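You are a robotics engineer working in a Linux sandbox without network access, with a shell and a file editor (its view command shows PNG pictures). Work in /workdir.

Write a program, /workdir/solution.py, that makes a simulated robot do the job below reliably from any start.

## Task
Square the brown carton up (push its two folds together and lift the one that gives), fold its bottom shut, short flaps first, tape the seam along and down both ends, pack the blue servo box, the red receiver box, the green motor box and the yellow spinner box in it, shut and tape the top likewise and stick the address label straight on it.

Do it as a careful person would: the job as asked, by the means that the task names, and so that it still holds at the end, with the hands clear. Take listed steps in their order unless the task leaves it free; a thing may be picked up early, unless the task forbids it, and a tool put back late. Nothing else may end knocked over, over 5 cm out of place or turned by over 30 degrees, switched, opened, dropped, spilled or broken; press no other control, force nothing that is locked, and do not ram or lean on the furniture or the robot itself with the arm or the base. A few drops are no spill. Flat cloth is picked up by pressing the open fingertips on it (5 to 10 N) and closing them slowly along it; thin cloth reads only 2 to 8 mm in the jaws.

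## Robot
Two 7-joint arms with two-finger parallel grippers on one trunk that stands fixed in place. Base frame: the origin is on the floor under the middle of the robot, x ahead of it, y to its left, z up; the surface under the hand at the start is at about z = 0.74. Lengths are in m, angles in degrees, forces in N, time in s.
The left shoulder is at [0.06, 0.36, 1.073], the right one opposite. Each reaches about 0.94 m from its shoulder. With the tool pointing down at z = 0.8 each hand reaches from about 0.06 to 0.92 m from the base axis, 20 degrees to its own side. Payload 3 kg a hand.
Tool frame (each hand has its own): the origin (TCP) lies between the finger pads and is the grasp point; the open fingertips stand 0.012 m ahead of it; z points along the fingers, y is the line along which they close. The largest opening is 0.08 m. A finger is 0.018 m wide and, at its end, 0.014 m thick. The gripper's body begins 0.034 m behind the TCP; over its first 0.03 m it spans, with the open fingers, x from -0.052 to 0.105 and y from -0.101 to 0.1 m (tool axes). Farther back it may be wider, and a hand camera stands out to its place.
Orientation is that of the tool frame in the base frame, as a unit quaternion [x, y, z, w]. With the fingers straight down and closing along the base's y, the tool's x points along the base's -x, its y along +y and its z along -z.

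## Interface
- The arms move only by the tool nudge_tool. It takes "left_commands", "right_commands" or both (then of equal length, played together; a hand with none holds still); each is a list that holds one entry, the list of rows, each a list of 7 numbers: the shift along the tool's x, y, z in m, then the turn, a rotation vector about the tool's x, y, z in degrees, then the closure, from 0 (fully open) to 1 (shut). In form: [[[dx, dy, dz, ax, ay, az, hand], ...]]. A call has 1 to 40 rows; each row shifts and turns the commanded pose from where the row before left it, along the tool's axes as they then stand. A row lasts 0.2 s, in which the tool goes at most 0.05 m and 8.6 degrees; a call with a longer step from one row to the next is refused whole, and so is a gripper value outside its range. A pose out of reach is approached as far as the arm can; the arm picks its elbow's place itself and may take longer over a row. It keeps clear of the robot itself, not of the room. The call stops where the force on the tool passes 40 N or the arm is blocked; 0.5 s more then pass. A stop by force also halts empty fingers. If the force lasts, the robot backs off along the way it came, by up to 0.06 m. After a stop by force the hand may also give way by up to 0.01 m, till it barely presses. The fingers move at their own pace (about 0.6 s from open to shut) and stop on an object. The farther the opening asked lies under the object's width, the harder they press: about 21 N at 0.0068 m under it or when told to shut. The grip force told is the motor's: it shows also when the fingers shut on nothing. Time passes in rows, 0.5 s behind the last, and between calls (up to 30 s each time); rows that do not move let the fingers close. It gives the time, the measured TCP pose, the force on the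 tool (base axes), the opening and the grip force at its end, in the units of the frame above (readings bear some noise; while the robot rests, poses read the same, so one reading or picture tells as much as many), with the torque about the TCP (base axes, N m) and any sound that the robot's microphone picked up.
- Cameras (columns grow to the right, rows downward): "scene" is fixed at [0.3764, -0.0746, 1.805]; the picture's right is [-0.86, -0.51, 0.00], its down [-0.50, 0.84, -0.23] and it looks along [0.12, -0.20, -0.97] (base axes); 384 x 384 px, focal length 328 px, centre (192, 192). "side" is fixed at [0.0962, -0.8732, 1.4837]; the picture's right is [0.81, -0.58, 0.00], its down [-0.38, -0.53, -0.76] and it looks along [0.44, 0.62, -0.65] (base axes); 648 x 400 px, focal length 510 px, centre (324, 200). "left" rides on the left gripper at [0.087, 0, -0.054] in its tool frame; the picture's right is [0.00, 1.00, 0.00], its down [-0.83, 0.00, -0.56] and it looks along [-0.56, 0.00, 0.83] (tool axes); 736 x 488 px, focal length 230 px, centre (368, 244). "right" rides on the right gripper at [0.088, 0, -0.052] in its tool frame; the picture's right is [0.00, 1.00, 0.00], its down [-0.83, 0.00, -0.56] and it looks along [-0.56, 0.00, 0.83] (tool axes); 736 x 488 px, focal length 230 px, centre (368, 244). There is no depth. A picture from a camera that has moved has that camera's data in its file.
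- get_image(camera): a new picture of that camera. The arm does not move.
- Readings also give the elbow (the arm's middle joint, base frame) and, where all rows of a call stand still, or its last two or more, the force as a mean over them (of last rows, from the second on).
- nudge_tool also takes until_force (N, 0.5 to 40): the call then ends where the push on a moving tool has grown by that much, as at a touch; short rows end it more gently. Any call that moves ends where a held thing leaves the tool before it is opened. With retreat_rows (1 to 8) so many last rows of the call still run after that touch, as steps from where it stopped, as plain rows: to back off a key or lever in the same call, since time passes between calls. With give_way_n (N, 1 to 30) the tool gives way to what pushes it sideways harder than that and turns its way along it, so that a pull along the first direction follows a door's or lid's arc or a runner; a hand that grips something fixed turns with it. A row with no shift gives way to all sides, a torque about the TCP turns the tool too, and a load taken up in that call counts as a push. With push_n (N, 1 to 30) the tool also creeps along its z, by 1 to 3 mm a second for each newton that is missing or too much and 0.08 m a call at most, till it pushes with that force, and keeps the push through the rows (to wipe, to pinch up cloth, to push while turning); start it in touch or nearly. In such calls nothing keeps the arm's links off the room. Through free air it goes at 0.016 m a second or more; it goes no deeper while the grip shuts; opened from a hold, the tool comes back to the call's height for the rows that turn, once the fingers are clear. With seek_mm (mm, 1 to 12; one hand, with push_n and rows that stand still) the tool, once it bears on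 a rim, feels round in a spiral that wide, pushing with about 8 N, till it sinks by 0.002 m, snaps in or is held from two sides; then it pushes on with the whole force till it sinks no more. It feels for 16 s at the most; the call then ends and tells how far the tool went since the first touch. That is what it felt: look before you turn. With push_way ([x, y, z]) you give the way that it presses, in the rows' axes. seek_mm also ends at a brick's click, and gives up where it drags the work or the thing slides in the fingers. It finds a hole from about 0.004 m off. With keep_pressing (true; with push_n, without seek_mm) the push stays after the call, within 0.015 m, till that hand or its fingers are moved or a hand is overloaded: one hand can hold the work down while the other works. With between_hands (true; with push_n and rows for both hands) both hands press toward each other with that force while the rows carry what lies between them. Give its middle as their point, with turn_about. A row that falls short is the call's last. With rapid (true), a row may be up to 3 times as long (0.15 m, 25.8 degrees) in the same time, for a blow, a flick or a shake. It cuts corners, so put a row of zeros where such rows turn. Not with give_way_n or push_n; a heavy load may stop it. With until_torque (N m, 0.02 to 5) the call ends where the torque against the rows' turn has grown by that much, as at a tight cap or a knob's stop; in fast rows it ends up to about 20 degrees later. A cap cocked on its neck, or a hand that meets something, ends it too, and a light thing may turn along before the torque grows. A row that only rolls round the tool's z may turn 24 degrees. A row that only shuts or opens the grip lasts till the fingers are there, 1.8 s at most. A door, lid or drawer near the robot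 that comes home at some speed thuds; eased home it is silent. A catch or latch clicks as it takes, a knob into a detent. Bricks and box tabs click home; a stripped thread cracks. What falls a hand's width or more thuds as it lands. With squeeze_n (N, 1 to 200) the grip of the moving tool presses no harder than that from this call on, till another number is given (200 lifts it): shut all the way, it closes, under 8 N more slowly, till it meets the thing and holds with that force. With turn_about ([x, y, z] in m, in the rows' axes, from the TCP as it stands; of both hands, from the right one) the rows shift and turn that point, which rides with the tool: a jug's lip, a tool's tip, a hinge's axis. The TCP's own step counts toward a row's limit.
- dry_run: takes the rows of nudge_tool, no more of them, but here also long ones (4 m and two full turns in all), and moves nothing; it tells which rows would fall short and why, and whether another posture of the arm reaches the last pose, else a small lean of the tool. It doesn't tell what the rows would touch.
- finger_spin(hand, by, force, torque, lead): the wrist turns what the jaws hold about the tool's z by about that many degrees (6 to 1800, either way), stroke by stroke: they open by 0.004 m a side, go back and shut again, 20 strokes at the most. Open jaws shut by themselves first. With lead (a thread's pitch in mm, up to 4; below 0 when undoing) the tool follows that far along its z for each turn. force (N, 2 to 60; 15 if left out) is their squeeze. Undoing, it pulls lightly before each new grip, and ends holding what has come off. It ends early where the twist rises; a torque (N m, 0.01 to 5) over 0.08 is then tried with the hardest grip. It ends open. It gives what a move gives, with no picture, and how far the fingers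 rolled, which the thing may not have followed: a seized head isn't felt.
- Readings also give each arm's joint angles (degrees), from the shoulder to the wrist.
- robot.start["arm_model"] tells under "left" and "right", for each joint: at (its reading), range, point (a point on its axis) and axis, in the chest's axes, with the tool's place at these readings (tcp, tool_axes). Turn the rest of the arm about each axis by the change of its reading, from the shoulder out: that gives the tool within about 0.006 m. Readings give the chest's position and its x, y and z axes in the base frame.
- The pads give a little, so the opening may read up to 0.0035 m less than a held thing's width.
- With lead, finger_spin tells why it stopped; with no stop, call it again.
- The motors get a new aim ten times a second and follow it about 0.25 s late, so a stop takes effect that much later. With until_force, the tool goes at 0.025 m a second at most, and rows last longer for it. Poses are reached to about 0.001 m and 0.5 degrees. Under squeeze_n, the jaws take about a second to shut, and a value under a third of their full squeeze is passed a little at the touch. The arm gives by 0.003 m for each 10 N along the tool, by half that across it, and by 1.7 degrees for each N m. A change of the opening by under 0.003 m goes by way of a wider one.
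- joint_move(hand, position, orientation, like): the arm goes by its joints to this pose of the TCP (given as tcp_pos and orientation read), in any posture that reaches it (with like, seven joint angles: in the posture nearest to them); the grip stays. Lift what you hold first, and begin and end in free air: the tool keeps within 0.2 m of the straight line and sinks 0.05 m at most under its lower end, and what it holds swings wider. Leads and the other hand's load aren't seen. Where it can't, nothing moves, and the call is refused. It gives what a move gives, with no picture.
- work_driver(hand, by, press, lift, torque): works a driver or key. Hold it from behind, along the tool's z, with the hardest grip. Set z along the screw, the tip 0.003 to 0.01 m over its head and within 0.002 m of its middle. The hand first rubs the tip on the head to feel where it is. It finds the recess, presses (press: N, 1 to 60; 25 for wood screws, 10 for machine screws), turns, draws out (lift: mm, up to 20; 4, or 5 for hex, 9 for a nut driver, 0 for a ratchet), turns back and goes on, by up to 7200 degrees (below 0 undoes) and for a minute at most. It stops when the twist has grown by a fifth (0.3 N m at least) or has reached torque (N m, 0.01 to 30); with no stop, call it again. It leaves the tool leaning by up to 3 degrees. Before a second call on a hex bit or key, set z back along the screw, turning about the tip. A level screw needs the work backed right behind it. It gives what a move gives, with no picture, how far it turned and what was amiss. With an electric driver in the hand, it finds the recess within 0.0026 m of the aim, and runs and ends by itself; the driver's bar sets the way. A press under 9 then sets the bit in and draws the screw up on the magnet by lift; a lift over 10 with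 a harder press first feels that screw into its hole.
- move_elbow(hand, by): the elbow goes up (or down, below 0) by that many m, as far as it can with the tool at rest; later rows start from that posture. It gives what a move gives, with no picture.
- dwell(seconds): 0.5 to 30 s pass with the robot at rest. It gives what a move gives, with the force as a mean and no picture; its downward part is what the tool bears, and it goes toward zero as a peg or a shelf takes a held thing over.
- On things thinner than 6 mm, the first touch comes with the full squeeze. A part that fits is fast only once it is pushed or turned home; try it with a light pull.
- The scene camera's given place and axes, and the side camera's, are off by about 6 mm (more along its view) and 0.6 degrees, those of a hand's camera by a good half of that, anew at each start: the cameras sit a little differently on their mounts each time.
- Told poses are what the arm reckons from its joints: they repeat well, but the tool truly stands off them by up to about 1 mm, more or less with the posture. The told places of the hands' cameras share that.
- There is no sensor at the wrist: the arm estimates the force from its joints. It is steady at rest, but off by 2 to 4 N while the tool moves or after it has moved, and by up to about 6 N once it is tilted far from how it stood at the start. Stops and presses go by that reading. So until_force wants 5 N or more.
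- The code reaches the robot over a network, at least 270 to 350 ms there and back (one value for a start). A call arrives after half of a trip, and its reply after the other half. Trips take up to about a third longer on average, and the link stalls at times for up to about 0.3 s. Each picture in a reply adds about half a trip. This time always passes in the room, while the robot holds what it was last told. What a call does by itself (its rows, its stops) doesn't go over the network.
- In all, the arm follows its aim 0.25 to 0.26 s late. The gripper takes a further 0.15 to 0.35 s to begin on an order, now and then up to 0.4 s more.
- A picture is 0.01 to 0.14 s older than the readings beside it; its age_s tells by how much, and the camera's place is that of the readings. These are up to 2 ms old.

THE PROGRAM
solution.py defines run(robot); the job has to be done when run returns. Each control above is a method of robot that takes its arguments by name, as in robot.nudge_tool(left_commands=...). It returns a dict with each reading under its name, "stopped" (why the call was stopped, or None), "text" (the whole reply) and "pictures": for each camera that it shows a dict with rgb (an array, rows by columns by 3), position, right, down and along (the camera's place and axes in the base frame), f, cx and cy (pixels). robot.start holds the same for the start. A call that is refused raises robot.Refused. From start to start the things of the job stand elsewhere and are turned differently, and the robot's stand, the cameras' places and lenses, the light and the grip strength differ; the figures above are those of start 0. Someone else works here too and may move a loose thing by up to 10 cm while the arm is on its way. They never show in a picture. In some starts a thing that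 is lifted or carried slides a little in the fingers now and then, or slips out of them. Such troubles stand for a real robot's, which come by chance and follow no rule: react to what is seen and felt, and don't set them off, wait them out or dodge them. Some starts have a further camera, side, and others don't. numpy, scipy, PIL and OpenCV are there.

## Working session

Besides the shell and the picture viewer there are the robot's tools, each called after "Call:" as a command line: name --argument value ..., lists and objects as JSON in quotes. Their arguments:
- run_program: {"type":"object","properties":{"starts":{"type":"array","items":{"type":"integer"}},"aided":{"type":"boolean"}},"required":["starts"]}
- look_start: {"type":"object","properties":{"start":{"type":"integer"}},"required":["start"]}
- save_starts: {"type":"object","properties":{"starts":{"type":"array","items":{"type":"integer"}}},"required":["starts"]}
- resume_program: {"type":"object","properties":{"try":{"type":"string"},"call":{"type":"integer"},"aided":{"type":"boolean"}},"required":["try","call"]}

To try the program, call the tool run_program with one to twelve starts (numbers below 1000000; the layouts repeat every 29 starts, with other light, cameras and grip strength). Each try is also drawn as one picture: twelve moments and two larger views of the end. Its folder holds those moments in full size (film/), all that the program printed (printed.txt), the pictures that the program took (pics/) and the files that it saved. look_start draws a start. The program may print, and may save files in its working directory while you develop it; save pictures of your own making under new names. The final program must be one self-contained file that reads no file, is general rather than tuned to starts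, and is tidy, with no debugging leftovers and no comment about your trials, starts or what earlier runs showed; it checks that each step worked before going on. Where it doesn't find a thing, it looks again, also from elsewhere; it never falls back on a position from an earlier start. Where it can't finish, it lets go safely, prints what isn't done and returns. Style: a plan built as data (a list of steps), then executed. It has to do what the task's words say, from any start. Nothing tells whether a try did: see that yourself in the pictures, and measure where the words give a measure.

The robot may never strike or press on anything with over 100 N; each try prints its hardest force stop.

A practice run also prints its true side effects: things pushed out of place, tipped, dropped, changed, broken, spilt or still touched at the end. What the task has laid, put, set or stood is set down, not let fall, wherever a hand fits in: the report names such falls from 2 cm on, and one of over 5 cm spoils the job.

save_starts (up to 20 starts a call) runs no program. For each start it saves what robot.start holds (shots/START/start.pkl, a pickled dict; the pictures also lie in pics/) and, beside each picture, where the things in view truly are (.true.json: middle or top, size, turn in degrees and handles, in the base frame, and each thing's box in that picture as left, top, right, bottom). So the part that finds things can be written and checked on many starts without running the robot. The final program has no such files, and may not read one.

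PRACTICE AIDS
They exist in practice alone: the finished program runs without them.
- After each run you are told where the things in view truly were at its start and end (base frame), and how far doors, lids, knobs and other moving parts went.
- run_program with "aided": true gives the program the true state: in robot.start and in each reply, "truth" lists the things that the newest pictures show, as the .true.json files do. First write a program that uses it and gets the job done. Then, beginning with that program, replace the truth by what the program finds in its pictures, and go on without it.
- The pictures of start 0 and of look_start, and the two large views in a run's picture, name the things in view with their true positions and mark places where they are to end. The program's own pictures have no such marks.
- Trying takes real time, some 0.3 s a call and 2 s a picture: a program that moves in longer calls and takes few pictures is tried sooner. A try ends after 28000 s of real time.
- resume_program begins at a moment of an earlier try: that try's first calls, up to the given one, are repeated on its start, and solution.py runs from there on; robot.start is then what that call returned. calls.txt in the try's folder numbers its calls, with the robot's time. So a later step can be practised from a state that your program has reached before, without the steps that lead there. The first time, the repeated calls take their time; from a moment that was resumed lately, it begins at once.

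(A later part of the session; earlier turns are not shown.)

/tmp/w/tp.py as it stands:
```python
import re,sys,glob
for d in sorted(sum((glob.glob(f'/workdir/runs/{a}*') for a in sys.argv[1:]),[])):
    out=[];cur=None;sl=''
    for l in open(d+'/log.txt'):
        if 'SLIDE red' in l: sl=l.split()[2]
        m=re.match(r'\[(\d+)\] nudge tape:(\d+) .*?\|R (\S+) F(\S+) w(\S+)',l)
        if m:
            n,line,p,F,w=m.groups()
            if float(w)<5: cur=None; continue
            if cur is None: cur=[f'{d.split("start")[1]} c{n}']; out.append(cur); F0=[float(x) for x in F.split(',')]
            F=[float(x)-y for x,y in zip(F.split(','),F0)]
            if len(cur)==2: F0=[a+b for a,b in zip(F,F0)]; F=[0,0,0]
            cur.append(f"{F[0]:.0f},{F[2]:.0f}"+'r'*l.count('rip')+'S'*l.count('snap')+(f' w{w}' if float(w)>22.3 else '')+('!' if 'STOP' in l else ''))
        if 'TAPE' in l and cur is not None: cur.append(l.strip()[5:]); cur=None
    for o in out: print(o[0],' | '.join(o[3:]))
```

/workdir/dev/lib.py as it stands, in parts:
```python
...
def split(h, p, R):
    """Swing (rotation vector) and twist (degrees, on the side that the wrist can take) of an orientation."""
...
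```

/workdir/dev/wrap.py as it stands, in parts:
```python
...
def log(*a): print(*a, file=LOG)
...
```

```bash
cd /workdir; sed -i 's/\\|R (\\S+)/\\|R (\\S+)/' /tmp/w/tp.py; python3 /tmp/w/tp.py 058 | cut -c1-260
```

```text
12 c261 6,0r | 4,-1r | 1,3r | 3,11 | 1,7r | 0,10r | 0,8r | 1,7rr | -1,9rr | -4,0r | -7,1 | -5,1r | -5,0r | 1,1 | -1,0S | [1. 1. 1.]
12 c489 6,-1r w22.5 | 6,-1r w22.7 | 0,6r | 1,7r | 1,10r | 0,8r | 1,5r | 1,10r | 0,0rr | 0,1 | -5,1r | -4,0 | -3,1r | 1,0 | -1,-2S | [1. 1. 1.]
17 c151 7,-2r | 5,0r | 3,4r | 3,9 | 2,7r | 5,9r | 2,7r | 3,7r | 2,7rr | -5,1r | -5,0 w22.7 | -3,1r w22.7 | -6,1 w22.7 | 2,1S | 2,-1 | [1. 1. 1.]
17 c353 9,-1r w22.7 | 6,-2r w22.7 | 2,5r | 3,10r | 2,6r | 3,10rr | 3,7r | 4,11r | 2,-2rr | 0,-2 | -2,-1r | -3,-2r | -4,1r | 0,-2 | 0,-1S | [1. 1. 1.]
22 c234 6,0r w22.6 | 4,-1r w22.6 | 2,8r | 1,9 | 0,6r | 1,12r | 0,8r | 1,8rr | -1,6rr | -5,0r | -1,-1 w27.2 | -1,1 w27.2 | 0,2 w27.2 | 0,-2 w23.4 | -1,-1 w23.0 | [1.  0.5 1. ]
22 c341 4,-1r w22.6 | 4,1r w22.7 | 1,9r | 0,7 | 0,8r | -1,6r | 1,9r | 1,8rr | 0,1rr | -1,1 | -5,1r | -5,2 | -4,2r | 0,1 | 0,-1S | [1. 1. 1.]
22 c555 5,-1r w22.7 | 5,-1r w22.8 | 0,5r | 1,11r | 2,8r | 2,12r | 1,4r | 1,10r | -1,0rr | -2,1 | -6,1r | -5,0r | -6,0r | 1,0 | 1,0S | 1,4 w80.0
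25 c127 4,-2r | 4,-2r | 3,3r | 2,10 | 2,10r | 2,7r | 1,10r | 2,6r | 2,8rrr | -4,0r | -9,0 | -7,0r | -6,1r | 2,0 | 0,-2S | [1. 1. 1.]
25 c330 5,0r | 5,0r | -1,6r | 0,10 | 0,10rr | -2,7r | 0,10rr | 0,8r | -4,4rr | -4,1r | -6,-1 | -6,1r | -7,1r | -1,1 | -1,0S | [1. 1. 1.]
27 c174 4,-3r | 5,-1r | -1,3 | 1,10r | -1,7r | 1,10r | 1,7r | -1,8r | -1,6rrr | -5,0r | -1,-2 w28.2 | 0,-1 w28.2 | -1,0 w28.2 | 0,-2 w24.2 | -2,-2 w23.1 | [1.  0.4 1. ]
27 c273 5,-2r w22.7 | 5,-1r w22.7 | 1,5r | 3,9 | 1,9r | 1,9r | 2,10r | 3,6rr | 1,5rr | -3,-2r | 0,-1 w28.2 | 0,0 w27.9 | 1,1 w27.9 | 0,1 w24.2 | 0,-1 w23.5 | [1.  0.3 1. ]
27 c372 6,-2r w22.9 | 4,-2r w22.9 | -1,5r | 2,8 | 1,9r | 0,9r | 0,9rr | 1,8r | 1,0rr | 0,1 | 4,1S w32.1 | 2,1 w26.8 | 0,1 w26.8 | 1,-1 w24.2 | -1,0 w23.1 | [1.  0.3 1. ]
27 c471 6,1r w22.9 | 4,2r w22.9 | -1,5r | 1,10 | 1,10r | 0,8r | 0,10r | 1,8rr | -2,1rr | -1,1 | 8,4rS w35.0 | -1,-1 w26.0 | 1,-1 w26.0 | 0,-1 w24.4 | 0,1 w23.1 | [1.  0.4 1. ]
27 c570 6,-1r w22.9 | 5,-2r w22.9 | -1,6r | 0,9 | 1,8r | 1,9r | 2,8rr | 0,9r | 0,0rr | -1,-2 | 9,4S w35.2 | 0,-1 w26.2 | -1,0 w26.2 | 0,-1 w24.2 | -1,-1 w23.1 | [1.  0.3 1. ]
3 c164 9,-1r | 8,-1r | 4,8r | 4,7 | 4,10r | 4,3r | 2,8r | 4,9r | 4,6rrr | -12,16 | -7,1r | -5,3r | -2,1r | 0,0 | 4,-1S | [1. 1. 1.]
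3 c377 
```

```bash
cd /workdir; cat > /tmp/w/he.py <<'E'
import re,sys,glob,numpy as np
for d in sorted(sum((glob.glob(f'/workdir/runs/{a}*') for a in sys.argv[1:]),[])):
    last=None; rows=[]
    for l in open(d+'/log.txt'):
        m=re.match(r'\[(\d+)\] nudge \w+:(\d+) .*?\|R (\S+) F(\S+) w(\S+) q(\S+)',l)
        if m and 15<float(m[5])<40:
            p=np.array(m[3].split(','),float)
            if p[0]<345 and p[1]>-400 and p[2]<1030: rows.append((m[1],m[3],m[5],m[6],m[4]))
            elif rows:
                r=rows[1] if len(rows)>1 else rows[0]; print(d[14:],*rows[0],'|',*r); rows=[]
E
python3 /tmp/w/he.py 056 057 058
```

```text
056_start8 140 285,-319,1008 22.8 -37,-12,-3,166,52,106,-48 -1,-1,-6 | 141 285,-319,971 22.8 -36,-3,-3,164,52,102,-54 1,-1,-4
057_start14 166 286,-316,1009 23.2 2,-19,-45,169,49,96,-44 -1,3,6 | 168 288,-317,972 27.0 7,-6,-46,166,51,98,-56 -0,3,7
057_start14 260 283,-323,1010 21.8 -35,-13,-7,166,51,106,-48 -6,2,-4 | 262 286,-324,972 21.8 -33,-2,-6,163,50,103,-55 -6,3,-2
057_start14 454 306,-306,988 21.8 -18,-9,-18,167,58,99,-29 -0,4,-4 | 455 265,-304,935 21.8 -19,1,-20,169,54,96,-61 -4,5,-3
057_start19 186 283,-320,1008 22.6 -12,-16,-31,168,50,100,-44 -11,-4,-2 | 188 286,-319,970 22.7 -8,-2,-30,164,51,102,-54 -13,-4,-1
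057_start19 382 312,-301,992 21.8 8,-15,-44,168,57,92,-24 -5,-2,-4 | 383 269,-299,936 22.0 10,-0,-48,170,56,95,-60 -10,-1,-3
057_start19 389 302,-301,968 22.1 10,-7,-46,167,57,95,-17 -4,-3,-3 | 389 302,-301,968 22.1 10,-7,-46,167,57,95,-17 -4,-3,-3
057_start4 183 281,-315,1010 22.1 3,-21,-46,169,47,96,-40 -6,-1,-1 | 185 284,-315,972 22.1 8,-8,-48,167,51,97,-51 -5,-2,0
057_start4 264 287,-327,1008 21.9 -44,-10,4,164,50,108,-49 -6,-2,-2 | 266 288,-326,972 21.9 -43,-2,4,163,50,103,-54 -2,-1,0
057_start4 482 306,-323,986 21.9 74,12,-110,161,58,112,-36 -1,-1,-1 | 483 267,-325,933 22.0 39,23,-75,162,57,115,-72 -7,0,-1
057_start8 130 280,-319,1009 22.8 -37,-14,-4,167,52,106,-48 -2,-1,-6 | 132 281,-319,972 23.0 -36,-3,-3,164,51,102,-54 -2,-2,-5
057_start8 211 277,-320,1009 22.1 -42,-13,0,166,50,108,-49 -1,-2,-5 | 213 276,-320,972 22.1 -41,-4,1,165,50,102,-55 0,-0,-5
057_start8 296 279,-321,1008 22.3 -47,-12,6,165,51,108,-50 -2,-2,-5 | 298 279,-321,973 22.3 -46,-4,7,164,50,103,-55 -1,-1,-5
057_start8 552 302,-326,987 21.9 84,16,-121,163,58,112,-36 2,-0,-6 | 553 283,-329,962 27.2 103,5,-144,166,53,102,-45 6,0,-6
057_start8 620 305,-322,985 21.9 39,-24,-80,164,43,87,-19 4,0,-5 | 621 265,-323,932 21.9 52,-27,-102,167,33,80,-45 -3,-2,-6
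058_start12 287 279,-312,1009 22.1 -34,-14,-6,168,52,105,-47 -8,2,-5 | 289 279,-314,996 22.1 -34,-11,-6,168,52,104,-50 -6,1,-5
058_start12 514 316,-301,993 21.8 -36,-7,2,164,60,102,-29 -1,2,-5 | 515 270,-300,936 21.8 -37,2,-0,168,54,96,-60 -6,2,-5
058_start17 177 284,-315,1009 22.7 -37,-13,-3,167,53,106,-48 -6,3,-3 | 179 284,-315,997 22.7 -36,-8,-2,165,51,106,-50 -4,3,-2
058_start17 378 304,-308,992 21.8 -39,-8,2,166,58,103,-29 -1,5,-4 | 379 259,-306,936 21.8 -40,1,-0,169,52,96,-62 -3,6,-3
058_start22 260 248,-330,1010 27.2 -32,-16,-15,169,43,107,-49 -2,2,-5 | 262 251,-330,997 27.2 -31,-13,-15,168,44,105,-51 -2,2,-3
058_start22 367 264,-339,1011 21.8 -39,-10,-4,163,43,110,-50 -6,-1,-4 | 369 264,-339,999 21.8 -38,-8,-4,163,43,108,-52 -6,1,-3
058_start22 580 268,-328,993 21.8 -39,-10,-5,167,48,105,-31 -3,1,-3 | 581 224,-327,936 21.8 -40,0,-8,170,42,97,-63 -7,1,-3
058_start25 153 281,-314,1009 22.0 -40,-15,-0,168,53,106,-47 -7,-1,-1 | 155 280,-314,997 22.1 -40,-12,-0,168,53,104,-50 -5,-1,-1
058_start25 355 313,-308,992 21.9 -39,-7,4,164,59,103,-29 0,-2,-1 | 356 268,-307,934 21.9 -40,3,2,167,53,96,-61 -2,-1,-3
058_start27 200 257,-328,1008 28.2 -40,-13,-4,167,45,108,-51 2,-1,-10 | 202 260,-328,996 28.2 -39,-10,-4,166,45,106,-52 3,-2,-9
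058_start27 299 255,-340,1011 28.2 -40,-11,-6,164,42,110,-51 1,-2,-10 | 301 258,-340,998 27.9 -39,-8,-5,164,42,108,-53 1,-2,-9
058_start27 398 251,-340,1010 32.1 -41,-11,-4,164,41,111,-52 6,-5,-8 | 400 255,-338,997 26.8 -40,-8,-4,164,42,108,-54 4,-3,-8
058_start27 497 250,-334,1011 35.0 -41,-12,-5,166,43,110,-50 10,-4,-6 | 499 255,-332,995 26.0 -40,-9,-4,165,44,107,-54 1,-3,-11
058_start27 596 249,-336,1011 35.2 -41,-13,-5,166,42,110,-50 11,-2,-5 | 598 254,-334,995 26.2 -40,-9,-4,166,43,107,-53 2,-2,-10
058_start3 190 273,-322,1010 21.9 -36,-16,-8,169,51,105,-46 -11,-1,-3 | 192 273,-323,998 21.9 -36,-13,-8,169,51,104,-49 -9,-2,-1
```

```bash
cd /workdir; ls runs/058_start27/film | head -20; cat runs/058_start27/printed.txt | head -3; grep STOCK runs/058_start*/log.txt | cut -c1-170 | awk -F: '!s[$1]++'; grep "'lying'" runs/058_start*/log.txt | awk -F: '!s[$1]++' | cut -c1-200
```

```text
00_0s.png
01_55s.png
02_110s.png
03_160s.png
04_234s.png
05_340s.png
06_537s.png
07_757s.png
08_944s.png
09_1111s.png
10_1367s.png
11_1534s.png
While trying to square the carton up: the carton isn't square
While trying to tape the bottom: the tape doesn't cover the seam and both ends
While trying to tape the bottom: the tape doesn't cover the seam and both ends
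runs/058_start12/log.txt:   STOCK front 0.446 mat -0.032 leaflet 0.896 carton 672,-369,-24 gun 825,-735,14 1 feeder 841,-206,28 blue 576,-90,75 h28 z740 red 502,-121,179 
runs/058_start17/log.txt:   STOCK front 0.348 mat 0.018 leaflet 0.796 carton 505,-364,27 gun 747,-739,-0 1 feeder 748,-167,12 blue 440,-160,12 h28 z740 red 434,-68,293 h2
runs/058_start22/log.txt:   STOCK front 0.346 mat 0.070 leaflet 0.764 carton 463,-248,7 gun 697,-671,0 1 feeder 736,-141,4 blue 543,-61,168 h28 z740 red 428,10,92 h24 z74
runs/058_start25/log.txt:   STOCK front 0.448 mat 0.076 leaflet 0.908 carton 734,-263,13 gun 845,-754,-1 1 feeder 876,-130,18 blue 561,-169,163 h28 z740 red 733,-78,61 h2
runs/058_start27/log.txt:   STOCK front 0.348 mat 0.070 leaflet 0.768 carton 507,-287,6 gun 702,-674,-5 1 feeder 774,-120,-7 blue 550,-107,169 h28 z740 red 779,4,6 h24 z7
runs/058_start3/log.txt:   STOCK front 0.354 mat -0.024 leaflet 0.768 carton 532,-407,9 gun 711,-870,-12 1 feeder 764,-153,-14 blue 564,-118,90 h28 z740 red 470,-89,82 h2
runs/058_start12/log.txt:   peak 5 {'lying': [0.54, -0.3, 0.0], 'bottom up': [0.565, -0.31, 0.0], 'top up': [0.555, -0.315, 5.0]}
runs/058_start17/log.txt:   peak 4 {'lying': [0.53, -0.3, 0.0], 'bottom up': [0.565, -0.31, 0.0], 'top up': [0.545, -0.315, 0.0]}
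runs/058_start22/log.txt:   peak 5 {'lying': [0.45, -0.29, -10.0], 'bottom up': [0.545, -0.3, 5.0], 'top up': [0.505, -0.325, 0.0]}
runs/058_start25/log.txt:   peak 7 {'lying': [0.54, -0.3, 0.0], 'bottom up': [0.565, -0.31, 0.0], 'top up': [0.555, -0.315, 0.0]}
runs/058_start27/log.txt:   peak 3 {'lying': [0.47, -0.28, -10.0], 'bottom up': [0.535, -0.3, 5.0], 'top up': [0.515, -0.325, 0.0]}
runs/058_start3/log.txt:   peak 5 {'lying': [0.52, -0.3, 0.0], 'bottom up': [0.555, -0.32, 0.0], 'top up': [0.515, -0.335, 0.0]}
```

```bash
cd /workdir; W=230 Q=1 /tmp/w/l 058:3 358 384; echo; W=230 /tmp/w/l 058:22 183 193; echo;  W=230 /tmp/w/l 058:22 585 634
```

```text
[358] shut_long_flaps:1627 t874 |L 581,-246,985 F-2,1,0 w0.0 q20,47,37,80,-7,39,-44 |R 579,-404,985 F-1,-2,2 w0.0 q-118,-33,97,122,60,82,-139
   FIT card 514,-325 -0.8 q0.61 d -2,0 -0.5
[361] shut_long_flaps:1629 t880 |L 580,-287,859 F-4,6,8 w0.0 q28,63,32,67,-10,34,-44 |R 580,-364,859 F-2,-3,10 w0.0 q-126,-42,114,125,75,73,-147 ## Bt=90 Ft=90 Rt=90 
[362] tape:1782 t881 |L 580,-286,866 F-3,5,4 w0.0 q28,63,32,68,-10,34,-44 ## C[519,-249,792 y0 t90] Ft=81 
[363] tape:1784 t884 |L 453,-319,867 F2,3,3 w24.1 q70,47,-12,90,-10,16,32 ## C[518,-249,792 y0 t90] Ft=83 
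[364] tape:1785 t885 |L 452,-320,859 F1,3,10 w24.1 q70,48,-12,90,-10,15,32 ## Ft=90 
[365] tape:1786 t886 |R 579,-362,885 F1,-3,1 w0.0 q-123,-39,110,126,72,74,-144
[366] tape:1788 t892 |R 449,-620,1100 F1,0,2 w0.0 q-119,-55,66,127,49,86,-72
[367] joint tape:1788 t895 |L 452,-320,859 F-0,3,10 w24.1 q70,48,-12,90,-10,15,32 |R 450,-620,1100 F0,-1,2 w0.0 q-33,-15,-1,130,-0,64,-34
[368] grip_gun:1727 t899 |R 534,-804,937 F0,-3,1 w55.9 q-38,26,-6,103,4,51,-34
   FIT gun 710,-873 -11.1 q0.75 d -1,-1 -0.2
[370] home_in:1412 t901 |R 533,-805,838 F-0,-2,1 w55.9 q-38,35,-5,104,5,40,-35
   FIT gun 710,-873 -11.0 q0.65 d -0,-0 0.0
[372] home_in:1412 t905 |R 533,-805,777 F-2,-0,1 w55.9 q-39,42,-4,103,6,35,-36
[373] grip_gun:1729 t907 |R 533,-804,777 F0,-1,1 w21.9 q-39,42,-4,103,6,35,-36
   SLIDE red 1.2,2.5 -0.4 q0.92
[375] take_gun:1750 t909 |R 532,-805,807 F1,-2,-2 w21.9 q-38,39,-5,104,5,38,-35 ## gun[581,-797,798 y-11 t0] 
[376] take_gun:1751 t912 |R 532,-805,1027 F-0,-2,-3 w21.9 q-37,20,-7,99,2,62,-34 ## gun[581,-797,1018 y-11 t0] 
[377] tape:1790 t919 |R 722,-334,1133 F-3,-1,0 w24.1 q-25,32,10,88,77,101,70 <heard: thud>
   SLIDE red -0.0,-0.4 0.3 q0.01
[379] tape:1791 t920 |R 721,-333,1133 F-1,-1,1 w0.0 q-25,32,10,88,77,101,70 STOP stopped in row 1 (right hand): the held thing left the tool ## Bt=88 Ft=88 
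   TROUBLE Trouble('stopped in row 1 (right hand): the held thing left the tool')
   peak 11 
==== 99 find the things again after call 379 cpu 31
[380] dwell let_go:1882 t922 |L 452,-321,862 F-1,2,5 w24.1 q70,48,-12,90,-10,15,32 |R 721,-333,1133 F-2,0,1 w0.0 q-25,32,10,88,77,101,70
[381] draw_off:1876 t924 |L 442,-312,896 F-2,1,0 w24.1 q71,42,-13,94,-10,17,32 ## C[517,-249,792 y0 t90] Bt=43 Ft=56 Rt=89 
[382] draw_off:1877 t929 |L 348,350,1097 F-2,-2,0 w24.0 q35,-57,-27,156,-22,78,24 ## Bt=42 Ft=41 Lt=89 gun[867,-248,789 y-139 t90] 
[383] joint draw_off:1877 t931 |L 351,350,1099 F-1,-1,-0 w24.0 q1,-50,1,157,1,73,1 |R 722,-333,1132 F-3,-2,0 w0.0 q-25,32,10,88,77,101,70
[384] draw_off:1874 t933 |R 722,-333,1133 F-3,-2,0 w12.0 q-25,32,10,88,77,101,70

[184] home_in:1412 t445 |R 510,-640,837 F-1,-1,-0 w56.3
   FIT gun 695,-671 0.4 q0.74 d -1,1 0.3
[186] home_in:1412 t449 |R 509,-640,777 F-0,0,-0 w56.3
[187] grip_gun:1729 t451 |R 509,-640,777 F-0,1,-0 w21.8 ## gun[554,-622,769 y0 t0] 
   SLIDE red 1.2,2.1 -0.1 q0.91
[189] take_gun:1750 t454 |R 508,-639,806 F-0,-1,-5 w21.8 ## gun[554,-622,798 y0 t0] 
[190] take_gun:1751 t456 |R 508,-640,1026 F-2,-0,-5 w21.8 ## gun[554,-622,1018 y0 t0] 
[191] tape:1790 t459 |R 548,-584,1056 F1,-1,-2 w0.0 STOP stopped in row 7 (right hand): the held thing left the tool <heard: thud> ## C[527,-229,866 y-174 t90] Bb=88 Fb=88 
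   TROUBLE Trouble('stopped in row 7 (right hand): the held thing left the tool')
   peak 10 
==== 99 find the things again after call 191 cpu 28
[192] dwell let_go:1882 t460 |L 481,-306,937 F0,0,4 w24.1 |R 547,-585,1057 F-1,-0,-1 w0.0
[193] draw_off:1876 t462 |L 470,-297,970 F1,1,-2 w24.0 ## C[522,-230,866 y-175 t90] Bb=53 Bt=0 Fb=56 Ft=1 Lb=89 Rb=89 

[585] tape:1796 t1396 |R 224,-327,897 F-7,0,-4 w21.8 <heard: rip> ## gun[274,-318,897 y0 t90] 
[586] get_i tape:1796 ## 
   SLIDE red 0.2,-0.0 -0.5 q0.95
[587] tape:1796 t1404 |R 253,-327,969 F-0,0,-4 w21.8 ## gun[294,-319,940 y0 t90] 
   SLIDE red -0.7,0.3 -0.4 q0.95
[589] tape:1796 t1407 |R 266,-328,1077 F-0,1,-4 w21.8 <heard: snap> ## gun[303,-319,1044 y0 t90] 
[590] tape:1797 t1410 |L 507,-107,1008 F0,1,0 w0.0 ## C[509,-246,792 y1 t90] gun[303,-320,1044 y0 t90] 
[591] return_gun:1758 t1413 |R 265,-328,1151 F-2,2,-4 w21.8 ## gun[302,-320,1117 y0 t90] 
[592] return_gun:1759 t1416 |R 420,-549,1150 F-3,2,-4 w21.8 ## gun[457,-540,1117 y0 t90] 
[593] return_gun:1760 t1421 |R 520,-641,1028 F-0,0,-0 w0.0 STOP stopped in row 20 (right hand): the held thing left the tool <heard: thud> ## gun[433,-663,767 y56 t175] 
   TROUBLE Trouble('stopped in row 20 (right hand): the held thing left the tool')
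   peak 15 
==== 99 find the things again after call 593 cpu 43
[594] dwell let_go:1882 t1423 |L 507,-107,1008 F-0,2,1 w0.0 |R 520,-641,1028 F-0,1,-1 w0.0
[595] draw_off:1874 t1425 |L 507,-107,1008 F-0,2,1 w12.0
[596] draw_off:1876 t1426 |L 506,-87,1039 F0,1,-2 w12.0
[597] draw_off:1877 t1432 |L 349,350,1100 F-1,1,1 w12.0
[598] joint draw_off:1877 t1438 |L 350,350,1100 F-1,1,0 w12.0 |R 520,-641,1028 F-1,-0,-0 w0.0
[599] draw_off:1874 t1439 |R 520,-641,1028 F-1,0,-0 w12.0
[600] draw_off:1876 t1441 |R 520,-641,1069 F-0,-0,-1 w12.0
[601] draw_off:1877 t1444 |R 450,-619,1100 F-1,-0,-1 w12.0
[602] joint draw_off:1877 t1445 |L 350,350,1100 F-2,1,0 w12.0 |R 450,-620,1100 F-1,1,-1 w12.0
[603] see_carton:1386 t1452 |L 460,-214,979 F-1,2,2 w80.0 |R 550,-436,979 F-3,1,0 w80.0
   SEE 507,-324 y0.1 a84,87,90,87 sk-2 q0.62 err -0.9,-1.6 y-0.9 true 90,90,90,90
[606] take_stock:1352 t1458 |L 535,-1,1098 F-0,1,0 w80.0 |R 521,-500,1089 F0,-0,-1 w80.0
[609] take_stock:1352 t1462 |L 500,18,1008 F-0,1,1 w80.0 |R 529,-573,1005 F-1,0,-1 w80.0
[612] take_stock:1352 t1467 |L 630,23,998 F-1,1,0 w80.0 |R 647,-568,996 F-1,-1,-0 w80.0
[615] take_stock:1352 t1471 |L 660,39,1073 F-1,1,-0 w80.0 |R 580,-571,1071 F-2,-0,-1 w80.0
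[618] look_over:1334 t1478 |L 350,350,1100 F-1,1,0 w80.0 |R 416,-538,938 F-2,1,-2 w80.0
[620] look_over:1334 t1482 |L 351,350,1100 F-1,1,-1 w80.0 |R 416,-496,938 F-1,-0,1 w80.0
   STOCK front 0.346 mat 0.070 leaflet 0.764 carton 507,-324,0 gun 471,-518,56 -1 feeder 736,-141,4 blue* 502,-284,-359 h28 z747 red* 502,-350,91 h24 z747 green* 504,-353,-180 h40 z771 yellow* 503,-289,-178 h36 z775
   peak 3 
==== 18 tape the top after call 621 cpu 44
[622] tape:1772 t1486 |L 351,350,1100 F-1,1,-0 w80.0 |R 450,-620,1100 F-0,-0,0 w80.0
[623] grip_gun:1727 t1491 |R 344,-762,933 F-2,-1,1 w56.0
   FIT gun 471,-517 55.6 q0.62 d 0,1 -0.1
[625] home_in:1412 t1493 |R 345,-761,833 F0,1,0 w56.0
   FIT gun 467,-521 55.9 q0.57 d -4,-3 0.3
[627] home_in:1412 t1497 |R 343,-765,775 F-3,4,6 w56.0
[628] grip_gun:1729 t1499 |R 343,-765,775 F-1,1,4 w22.0 ## gun[433,-663,767 y56 t176] 
[629] turn_gun_over:1737 t1504 |R 400,-680,962 F-0,-1,-4 w21.8 ## gun[483,-587,899 y56 t162] 
[630] turn_gun_over:1737 t1510 |R 520,-502,1026 F-2,0,-4 w21.8 ## C[479,-216,792 y19 t90] gun[567,-463,893 y56 t123] 
[631] turn_gun_over:1738 t1515 |R 526,-738,1040 F-1,-0,-4 w21.8 ## gun[520,-707,895 y135 t110] 
[632] turn_gun_over:1739 t1520 |R 412,-622,1014 F-1,1,-3 w21.8 STOP stopped in row 21 (right hand): the force on the tool passed its limit at 49 N (the readings are from after the stop) ## gun[402,-592,870 y139 t111] 
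   TROUBLE Trouble('stopped in row 21 (right hand): the force on the tool passed its limit at 49 N (the readings are from after the stop); the commanded pose is 
   peak 7 
==== 99 find the things again after call 632 cpu 46
[633] dwell let_go:1882 t1522 |L 351,350,1100 F-1,1,0 w80.0 |R 412,-622,1013 F0,-0,-2 w21.8
[634] draw_off:1876 t1524 |L 351,349,1140 F-1,2,0 w80.0
```

View /workdir/runs/058_start3/film.png

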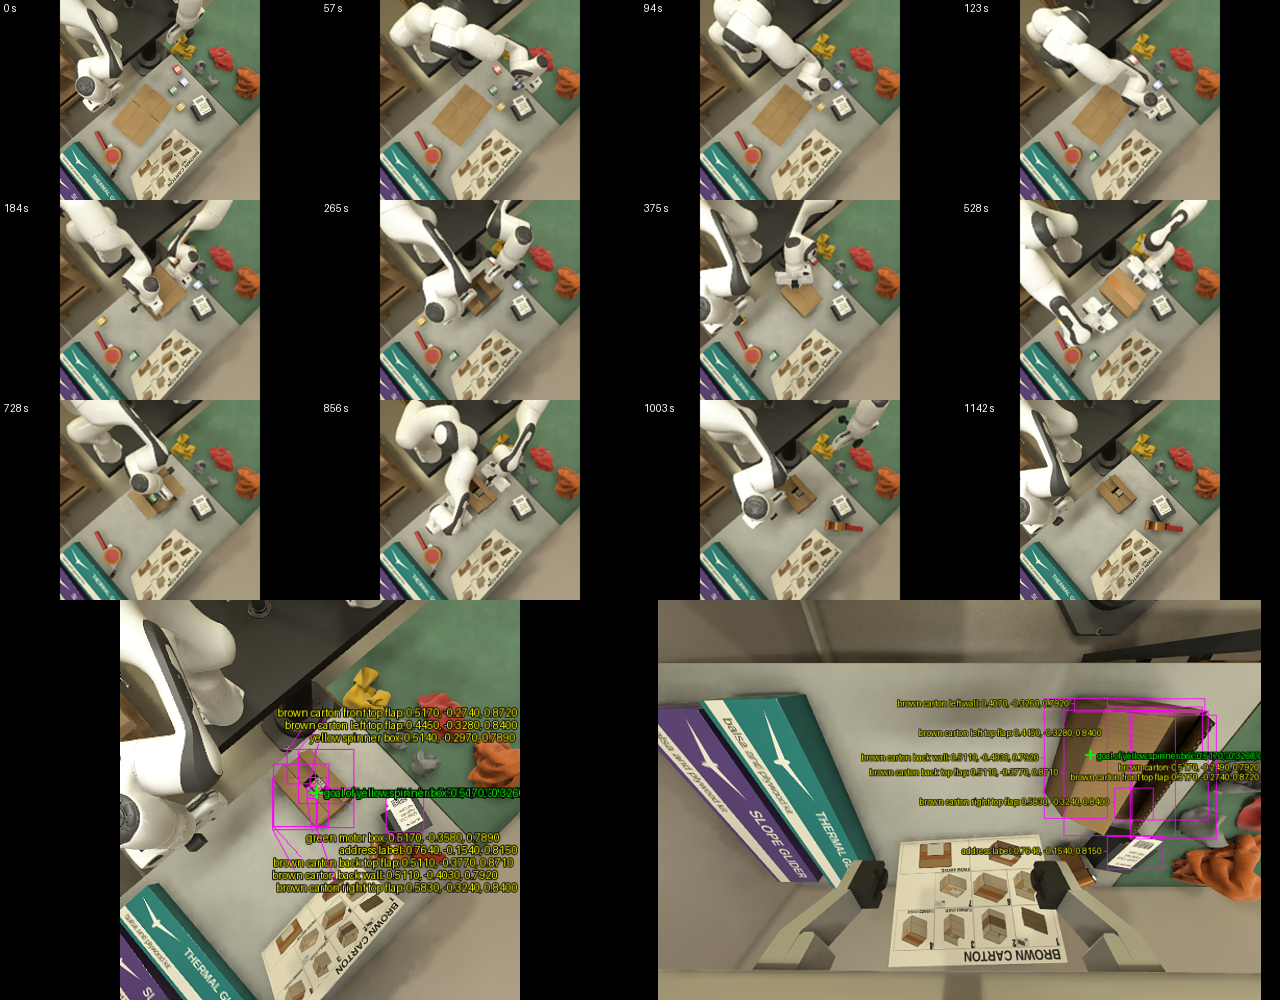

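```bash
cd /workdir; W=200 /tmp/w/l 058:12 64 76; W=220 /tmp/w/l 058:12 101 122;  W=220 /tmp/w/l 058:12 146 156; W=220 /tmp/w/l 058:12 185 201
```

```text
[65] see_carton:1386 t147 |L 543,-255,964 F0,0,-1 w79.9 |R 688,-553,964 F-0,1,-0 w79.9
   SEE 673,-367 y-23.9 a3 sk0 q0.88
[68] slide_carton:1529 t154 |L 350,351,1100 F0,2,-1 w79.9 |R 643,-435,830 F-2,-1,0 w79.9
   FIT card 668,-358 -24.0 q0.85 d -5,9 -0.1
[70] slide_carton:1531 t156 |R 642,-436,775 F-2,0,1 w79.9
[71] slide_carton:1532 t158 |R 643,-436,764 F-6,1,16 w79.9
[72] slide_carton:1533 t164 |R 546,-375,764 F6,2,18 w79.9
[73] slide_carton:1534 t165 |R 539,-375,786 F-1,1,-1 w79.9
[74] see_carton:1386 t171 |L 494,-260,962 F-0,0,-1 w79.9 |R 586,-491,964 F-1,1,-0 w79.9
[75] get_i see_carton:1386 ## C[563,-304,742 y-101 t0] 
   SEE 563,-304 y-10.5 a3 sk0 q0.79 err 0.3,0.2 y0.5 true 2
   TROUBLE Trouble("the flat carton didn't follow the fingers")
   peak 19 
==== 99 find the things again after call 76 cpu 23
[102] square_up:1544 t232 |L 587,-180,855 F0,1,0 w0.0 |R 514,-573,855 F-1,-1,1 w0.0
   FIT card 564,-304 -10.7 q0.56 d 0,-0 -0.2
[105] square_up:1546 t236 |L 586,-179,761 F1,0,-0 w0.0 |R 514,-573,763 F-2,1,0 w0.0
[106] square_up:1548 t241 |L 587,-191,753 F3,18,4 w0.0 |R 516,-561,770 F-5,-19,3 w0.0 ## C[565,-303,742 y-101 t0] Bw=172 Lw=8 Rw=8 
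[107] square_up:1550 t246 |L 585,-190,754 F0,4,-1 w0.0 |R 525,-513,866 F-2,-4,2 w0.0 ## C[563,-305,744 y-101 t1] Bw=128 Lw=52 Rw=52 
[108] square_up:1550 t251 |L 585,-188,755 F1,4,-1 w0.0 |R 544,-412,904 F-1,-2,1 w0.0 ## C[556,-340,747 y-101 t1] Bw=74 Lw=106 Rw=106 
[109] square_up:1552 t253 |R 544,-408,899 F-2,-1,2 w0.0 ## C[555,-342,744 y-101 t1] Bw=72 Lw=108 Rw=108 
[110] square_up:1554 t255 |R 545,-404,895 F-2,-1,4 w0.0 ## C[555,-347,745 y-101 t2] Bw=67 Lw=113 Rw=113 
[111] square_up:1554 t256 |R 545,-405,893 F-2,-1,4 w0.0 ## C[555,-348,744 y-101 t1] 
[112] square_up:1554 t257 |R 544,-406,890 F-2,-1,3 w0.0 ## C[554,-348,744 y-101 t1] 
[113] square_up:1557 t260 |L 603,-92,955 F-0,2,-1 w0.0 ## C[555,-340,742 y-101 t0] Bw=71 Lw=109 Rw=109 
[114] square_up:1558 t263 |R 552,-364,866 F-1,-1,0 w0.0 ## C[560,-320,742 y-101 t0] Bw=58 Lw=122 Rw=122 
[115] square_up:1559 t266 |R 555,-348,851 F-2,-1,2 w0.0 ## C[562,-311,742 y-100 t0] Bw=52 Lw=128 Rw=128 
[116] dwell square_up:1560 t269 |L 603,-92,955 F-1,2,-2 w0.0 |R 555,-348,852 F-2,-1,2 w0.0
[117] square_up:1562 t274 |R 518,-552,954 F-1,1,-0 w0.0 ## C[563,-306,742 y-100 t0] Bw=100 Lw=80 Rw=80 
[118] see_carton:1386 t278 |L 512,-231,1030 F-0,0,-1 w79.9 |R 601,-452,1030 F-2,0,1 w79.9
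   SEE 562,-305 y-10.3 a80 sk0 q0.75 err -1.2,0.6 y-0.3 true 80
   TROUBLE Trouble("the carton isn't square")
   peak 20 
==== 99 find the things again after call 120 cpu 30
[121] dwell let_go:1882 t281 |L 512,-231,1030 F-0,1,-0 w79.9 |R 601,-452,1030 F-1,0,0 w79.9
[122] draw_off:1876 t283 |L 510,-226,1070 F-0,2,-0 w79.9
[147] see_carton:1386 t354 |L 516,-208,1029 F-1,1,-0 w79.9 |R 606,-430,1028 F-2,-0,-0 w79.9
   SEE 562,-306 y-10.0 a80 sk0 q0.75 err -0.6,0.2 y0.0 true 80
   peak 2 
==== 3 square the carton up after call 149 cpu 44
[150] square_up:1544 t359 |L 585,-179,856 F-2,1,0 w0.0 |R 534,-469,998 F-1,0,1 w0.0
   FIT card 563,-306 -8.9 q0.55 d 0,-0 1.0
[153] square_up:1546 t362 |L 585,-178,764 F-1,2,0 w0.0 |R 534,-468,907 F-1,0,1 w0.0
[154] square_up:1548 t364 |L 584,-181,756 F-2,1,-1 w8.3 |R 534,-466,898 F-1,1,-1 w0.0 STOP stopped in row 7 (left hand): the force on the tool passed its limit at 40 N (the readings are from after the stop)
   TROUBLE Trouble('stopped in row 7 (left hand): the force on the tool passed its limit at 40 N (the readings are from after the stop); the commanded pose is no
   peak 3 
==== 99 find the things again after call 154 cpu 45
[155] dwell let_go:1882 t366 |L 584,-181,756 F-2,2,-1 w0.0 |R 534,-466,898 F-1,0,-0 w0.0
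[156] draw_off:1874 t368 |L 584,-181,756 F-2,1,-1 w12.0
[186] square_up:1544 t447 |L 586,-180,857 F-3,3,-0 w0.0 |R 533,-470,999 F-1,-1,1 w0.0
   FIT card 562,-306 -8.8 q0.55 d -1,1 1.6
[189] square_up:1546 t450 |L 586,-179,764 F-2,2,-1 w0.0 |R 534,-470,907 F-0,1,0 w0.0
[190] square_up:1548 t455 |L 584,-193,756 F-0,3,-1 w0.0 |R 539,-436,903 F-1,-1,1 w0.0 ## C[559,-325,742 y-101 t0] Bw=89 Lw=91 Rw=91 
[191] square_up:1550 t457 |L 584,-193,755 F-1,3,-3 w0.0 |R 543,-415,904 F-1,-2,1 w0.0 ## C[555,-343,742 y-101 t0] Bw=75 Lw=105 Rw=105 
[192] square_up:1552 t459 |R 545,-411,903 F-3,2,8 w0.0 ## C[555,-347,742 y-100 t0] Bw=73 Lw=107 Rw=107 
[193] square_up:1554 t460 |R 546,-406,900 F-1,2,10 w0.0 ## C[555,-351,742 y-100 t0] Bw=69 Lw=111 Rw=111 
[194] square_up:1557 t464 |L 602,-94,957 F-2,2,-2 w0.0
[195] square_up:1558 t466 |R 553,-363,873 F-0,2,3 w0.0 ## C[554,-354,742 y-100 t0] Bw=49 Lw=131 Rw=131 
[196] square_up:1559 t469 |R 554,-355,866 F-1,2,3 w0.0 STOP stopped in row 7 (right hand): the force on the tool changed by as much as was asked; the commanded pose now lies on the row's line, as far along as the tool go
[197] dwell square_up:1560 t472 |L 602,-94,956 F-2,3,-2 w0.0 |R 554,-355,866 F-1,2,3 w0.0 ## C[553,-354,742 y-101 t0] 
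[198] square_up:1562 t477 |R 518,-556,954 F-0,0,0 w0.0 ## C[553,-353,742 y-101 t0] Bw=89 Lw=91 Rw=91 
[199] see_carton:1386 t481 |L 512,-234,1030 F-0,1,0 w79.8 |R 600,-457,1030 F-2,1,-0 w79.5
   SEE 554,-353 y-10.1 a91 sk0 q0.73 err 0.6,0.2 y0.9 true 91
   peak 10 
==== 4 stand it bottom up after call 201 cpu 59
```

```bash
cd /workdir; W=200 /tmp/w/l 058:22 25 37; W=220 /tmp/w/l 058:22 71 90;  W=220 /tmp/w/l 058:27 47 69; W=220 /tmp/w/l 058:27 98 114
```

```text
[26] see_carton:1386 t62 |L 426,-206,964 F0,1,-0 w80.0 |R 518,-439,963 F1,-0,0 w80.0 ## Fb=0 Lb=0 
   SEE 463,-248 y7.2 a2 sk0 q0.80 err -0.7,-0.6 y0.2 true 2
[29] slide_carton:1529 t68 |L 350,350,1101 F-2,2,-0 w80.0 |R 472,-323,829 F-1,-0,0 w80.0
   FIT card 457,-242 7.0 q0.89 d -6,5 -0.2
[31] slide_carton:1531 t70 |R 473,-322,775 F-0,-1,-1 w80.0
[32] slide_carton:1532 t72 |R 472,-322,764 F-7,-1,21 w80.0
[33] slide_carton:1533 t75 |R 441,-362,764 F6,6,20 w79.7 ## C[443,-285,742 y-91 t0] 
[34] slide_carton:1534 t77 |R 436,-364,786 F-1,-1,-1 w80.0 ## C[440,-288,742 y-91 t0] 
[35] see_carton:1386 t82 |L 391,-248,964 F1,1,-0 w80.0 |R 483,-480,964 F-0,-0,0 w80.0
   SEE 439,-289 y-0.7 a2 sk0 q0.71 err -0.7,-0.7 y0.3 true 2
   TROUBLE Trouble("the flat carton didn't follow the fingers")
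   peak 22 
==== 99 find the things again after call 37 cpu 15
[72] square_up:1544 t164 |L 474,-164,854 F-1,0,2 w0.0 |R 404,-559,855 F-1,-1,-0 w0.0
   FIT card 452,-289 -10.2 q0.58 d 0,1 -0.4
[75] square_up:1546 t167 |L 474,-164,762 F-1,3,2 w0.0 |R 405,-560,763 F1,0,-1 w0.0
[76] square_up:1548 t172 |L 474,-176,754 F-1,23,7 w0.0 |R 408,-547,771 F-5,-20,1 w0.0 ## C[455,-289,742 y-101 t0] Bw=172 Lw=8 Rw=8 
[77] square_up:1550 t177 |L 473,-174,755 F2,6,1 w0.0 |R 416,-498,865 F0,-4,-1 w0.0 ## C[453,-291,744 y-101 t1] Bw=128 Lw=52 Rw=52 
[78] square_up:1550 t182 |L 473,-173,755 F-0,6,3 w0.0 |R 433,-398,903 F-0,-4,-1 w0.0 ## C[445,-325,747 y-101 t1] Bw=75 Lw=105 Rw=105 
[79] square_up:1552 t184 |R 433,-394,899 F-1,-2,1 w0.0 ## C[445,-325,744 y-101 t1] Bw=72 Lw=108 Rw=108 
[80] square_up:1554 t186 |R 435,-390,896 F-2,-1,4 w0.0 ## C[445,-329,744 y-101 t1] Bw=69 Lw=111 Rw=111 
[81] square_up:1554 t187 |R 434,-391,892 F0,-2,2 w0.0 ## C[444,-332,744 y-100 t1] Bw=67 Lw=113 Rw=113 
[82] square_up:1554 t188 |R 434,-392,889 F1,-2,2 w0.0 ## Bw=68 Lw=112 Rw=112 
[83] square_up:1557 t191 |L 488,-77,955 F-1,2,1 w0.0 ## C[444,-330,742 y-100 t0] Bw=69 Lw=111 Rw=111 
[84] square_up:1558 t194 |R 441,-350,866 F0,-2,-1 w0.0 ## C[447,-310,742 y-101 t0] Bw=57 Lw=123 Rw=123 
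[85] square_up:1559 t196 |R 444,-334,851 F-0,1,0 w0.0 ## C[449,-297,742 y-100 t0] Bw=51 Lw=129 Rw=129 
[86] dwell square_up:1560 t199 |L 489,-77,955 F-0,2,2 w0.0 |R 445,-334,851 F0,1,1 w0.0
[87] square_up:1562 t205 |R 409,-538,953 F0,-1,-1 w0.0 ## C[452,-284,742 y-100 t0] Bw=100 Lw=80 Rw=80 
[88] see_carton:1386 t209 |L 401,-216,1030 F0,2,-1 w79.6 |R 489,-438,1030 F-2,0,0 w79.4
   SEE 449,-285 y-10.0 a81 sk0 q0.70 err -2.8,-0.7 y0.0 true 80
   TROUBLE Trouble("the carton isn't square")
   peak 24 
==== 99 find the things again after call 90 cpu 22
[47] slide_carton:1534 t104 |R 456,-354,786 F1,-1,-1 w79.4 ## C[472,-280,742 y-99 t0] 
[48] see_carton:1386 t110 |L 411,-238,963 F-2,-1,-0 w79.4 |R 504,-469,964 F-0,-2,-1 w79.4
   SEE 471,-280 y-9.2 a3 sk0 q0.84 err -0.6,-0.3 y-0.2 true 2
   peak 23 
==== 3 square the carton up after call 50 cpu 17
[51] square_up:1544 t115 |L 491,-156,853 F-2,-1,1 w0.0 |R 428,-551,854 F1,0,2 w0.0
   FIT card 471,-280 -9.3 q0.68 d -0,0 -0.1
[54] square_up:1546 t118 |L 492,-156,762 F-2,-0,2 w0.0 |R 428,-551,762 F1,-1,2 w0.0
[55] square_up:1548 t123 |L 492,-167,753 F-0,21,4 w0.0 |R 429,-538,770 F-3,-22,4 w0.0 ## C[473,-280,742 y-100 t0] Bw=172 Lw=8 Rw=8 
[56] square_up:1550 t128 |L 490,-166,754 F0,6,2 w0.0 |R 438,-490,865 F-1,-6,4 w0.0 ## C[471,-282,744 y-99 t1] Bw=129 Lw=51 Rw=51 
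[57] square_up:1550 t133 |L 491,-165,755 F-2,2,2 w0.0 |R 454,-390,903 F-0,-4,2 w0.0 ## C[466,-318,747 y-99 t1] Bw=74 Lw=106 Rw=106 
[58] square_up:1552 t136 |R 455,-386,899 F-1,-1,6 w0.0 ## C[466,-319,743 y-99 t1] Bw=72 Lw=108 Rw=108 
[59] square_up:1554 t137 |R 455,-382,895 F1,-2,6 w0.0 ## C[465,-324,744 y-99 t1] Bw=68 Lw=112 Rw=112 
[60] square_up:1554 t138 |R 456,-382,893 F1,0,8 w0.0 ## C[465,-325,744 y-99 t1] Bw=67 Lw=113 Rw=113 
[61] square_up:1554 t139 |R 455,-383,889 F1,0,6 w0.0 ## C[464,-328,744 y-99 t1] Bw=66 Lw=114 Rw=114 
[62] square_up:1557 t142 |L 507,-68,955 F-2,-0,-1 w0.0 ## C[464,-324,742 y-99 t0] Bw=68 Lw=112 Rw=112 
[63] square_up:1558 t145 |R 462,-341,865 F2,-1,4 w0.0 ## C[470,-297,742 y-99 t0] Bw=58 Lw=122 Rw=122 
[64] square_up:1559 t148 |R 465,-325,851 F0,-1,4 w0.0 ## C[472,-289,742 y-99 t0] Bw=51 Lw=129 Rw=129 
[65] dwell square_up:1560 t151 |L 507,-68,954 F-3,-0,-0 w0.0 |R 465,-325,851 F0,-1,3 w0.0
[66] square_up:1562 t156 |R 431,-530,953 F3,-0,3 w0.0 ## C[473,-278,742 y-100 t0] Bw=100 Lw=80 Rw=80 
[67] see_carton:1386 t160 |L 421,-208,1030 F-2,0,-1 w79.9 |R 511,-429,1030 F0,-1,-0 w80.1
   SEE 471,-279 y-9.7 a81 sk0 q0.76 err -2.1,-0.6 y0.3 true 80
   TROUBLE Trouble("the carton isn't square")
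   peak 23 
==== 99 find the things again after call 69 cpu 17
[99] square_up:1544 t240 |L 496,-151,854 F-3,-0,0 w0.0 |R 446,-443,998 F1,-0,2 w0.0
   FIT card 472,-280 -8.8 q0.78 d -2,-1 0.8
[102] square_up:1546 t244 |L 495,-151,763 F-2,-0,1 w0.0 |R 445,-443,907 F1,1,1 w0.0
[103] square_up:1548 t249 |L 493,-165,756 F-2,1,2 w0.0 |R 451,-410,904 F-0,-2,1 w0.0 ## C[471,-297,742 y-100 t0] Bw=90 Lw=90 Rw=90 
[104] square_up:1550 t250 |L 493,-165,755 F-2,2,-1 w0.0 |R 455,-389,904 F2,-3,1 w0.0 ## C[468,-315,743 y-100 t0] Bw=76 Lw=104 Rw=104 
[105] square_up:1552 t253 |R 456,-384,902 F1,0,9 w0.0 ## C[467,-319,742 y-100 t0] Bw=74 Lw=106 Rw=106 
[106] square_up:1554 t254 |R 458,-379,898 F2,3,12 w0.0 ## C[467,-325,742 y-99 t0] Bw=69 Lw=111 Rw=111 
[107] square_up:1557 t258 |L 509,-66,956 F-2,-0,1 w0.0
[108] square_up:1558 t260 |R 464,-336,872 F-0,1,5 w0.0 ## C[465,-328,742 y-100 t0] Bw=49 Lw=131 Rw=131 
[109] square_up:1559 t262 |R 465,-327,866 F0,2,7 w0.0 STOP stopped in row 7 (right hand): the force on the tool changed by as much as was asked; the commanded pose now lies on the row's line, as far along as the tool got
[110] dwell square_up:1560 t265 |L 509,-67,955 F-2,-0,-0 w0.0 |R 465,-327,866 F2,1,7 w0.0
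[111] square_up:1562 t271 |R 432,-529,953 F0,-1,2 w0.0 ## Bw=89 Lw=91 Rw=91 
[112] see_carton:1386 t275 |L 423,-206,1030 F0,1,1 w79.6 |R 512,-430,1029 F0,-1,-2 w79.4
   SEE 464,-326 y-10.2 a92 sk0 q0.71 err -2.5,0.2 y-0.2 true 91
   peak 14 
==== 4 stand it bottom up after call 114 cpu 30
```

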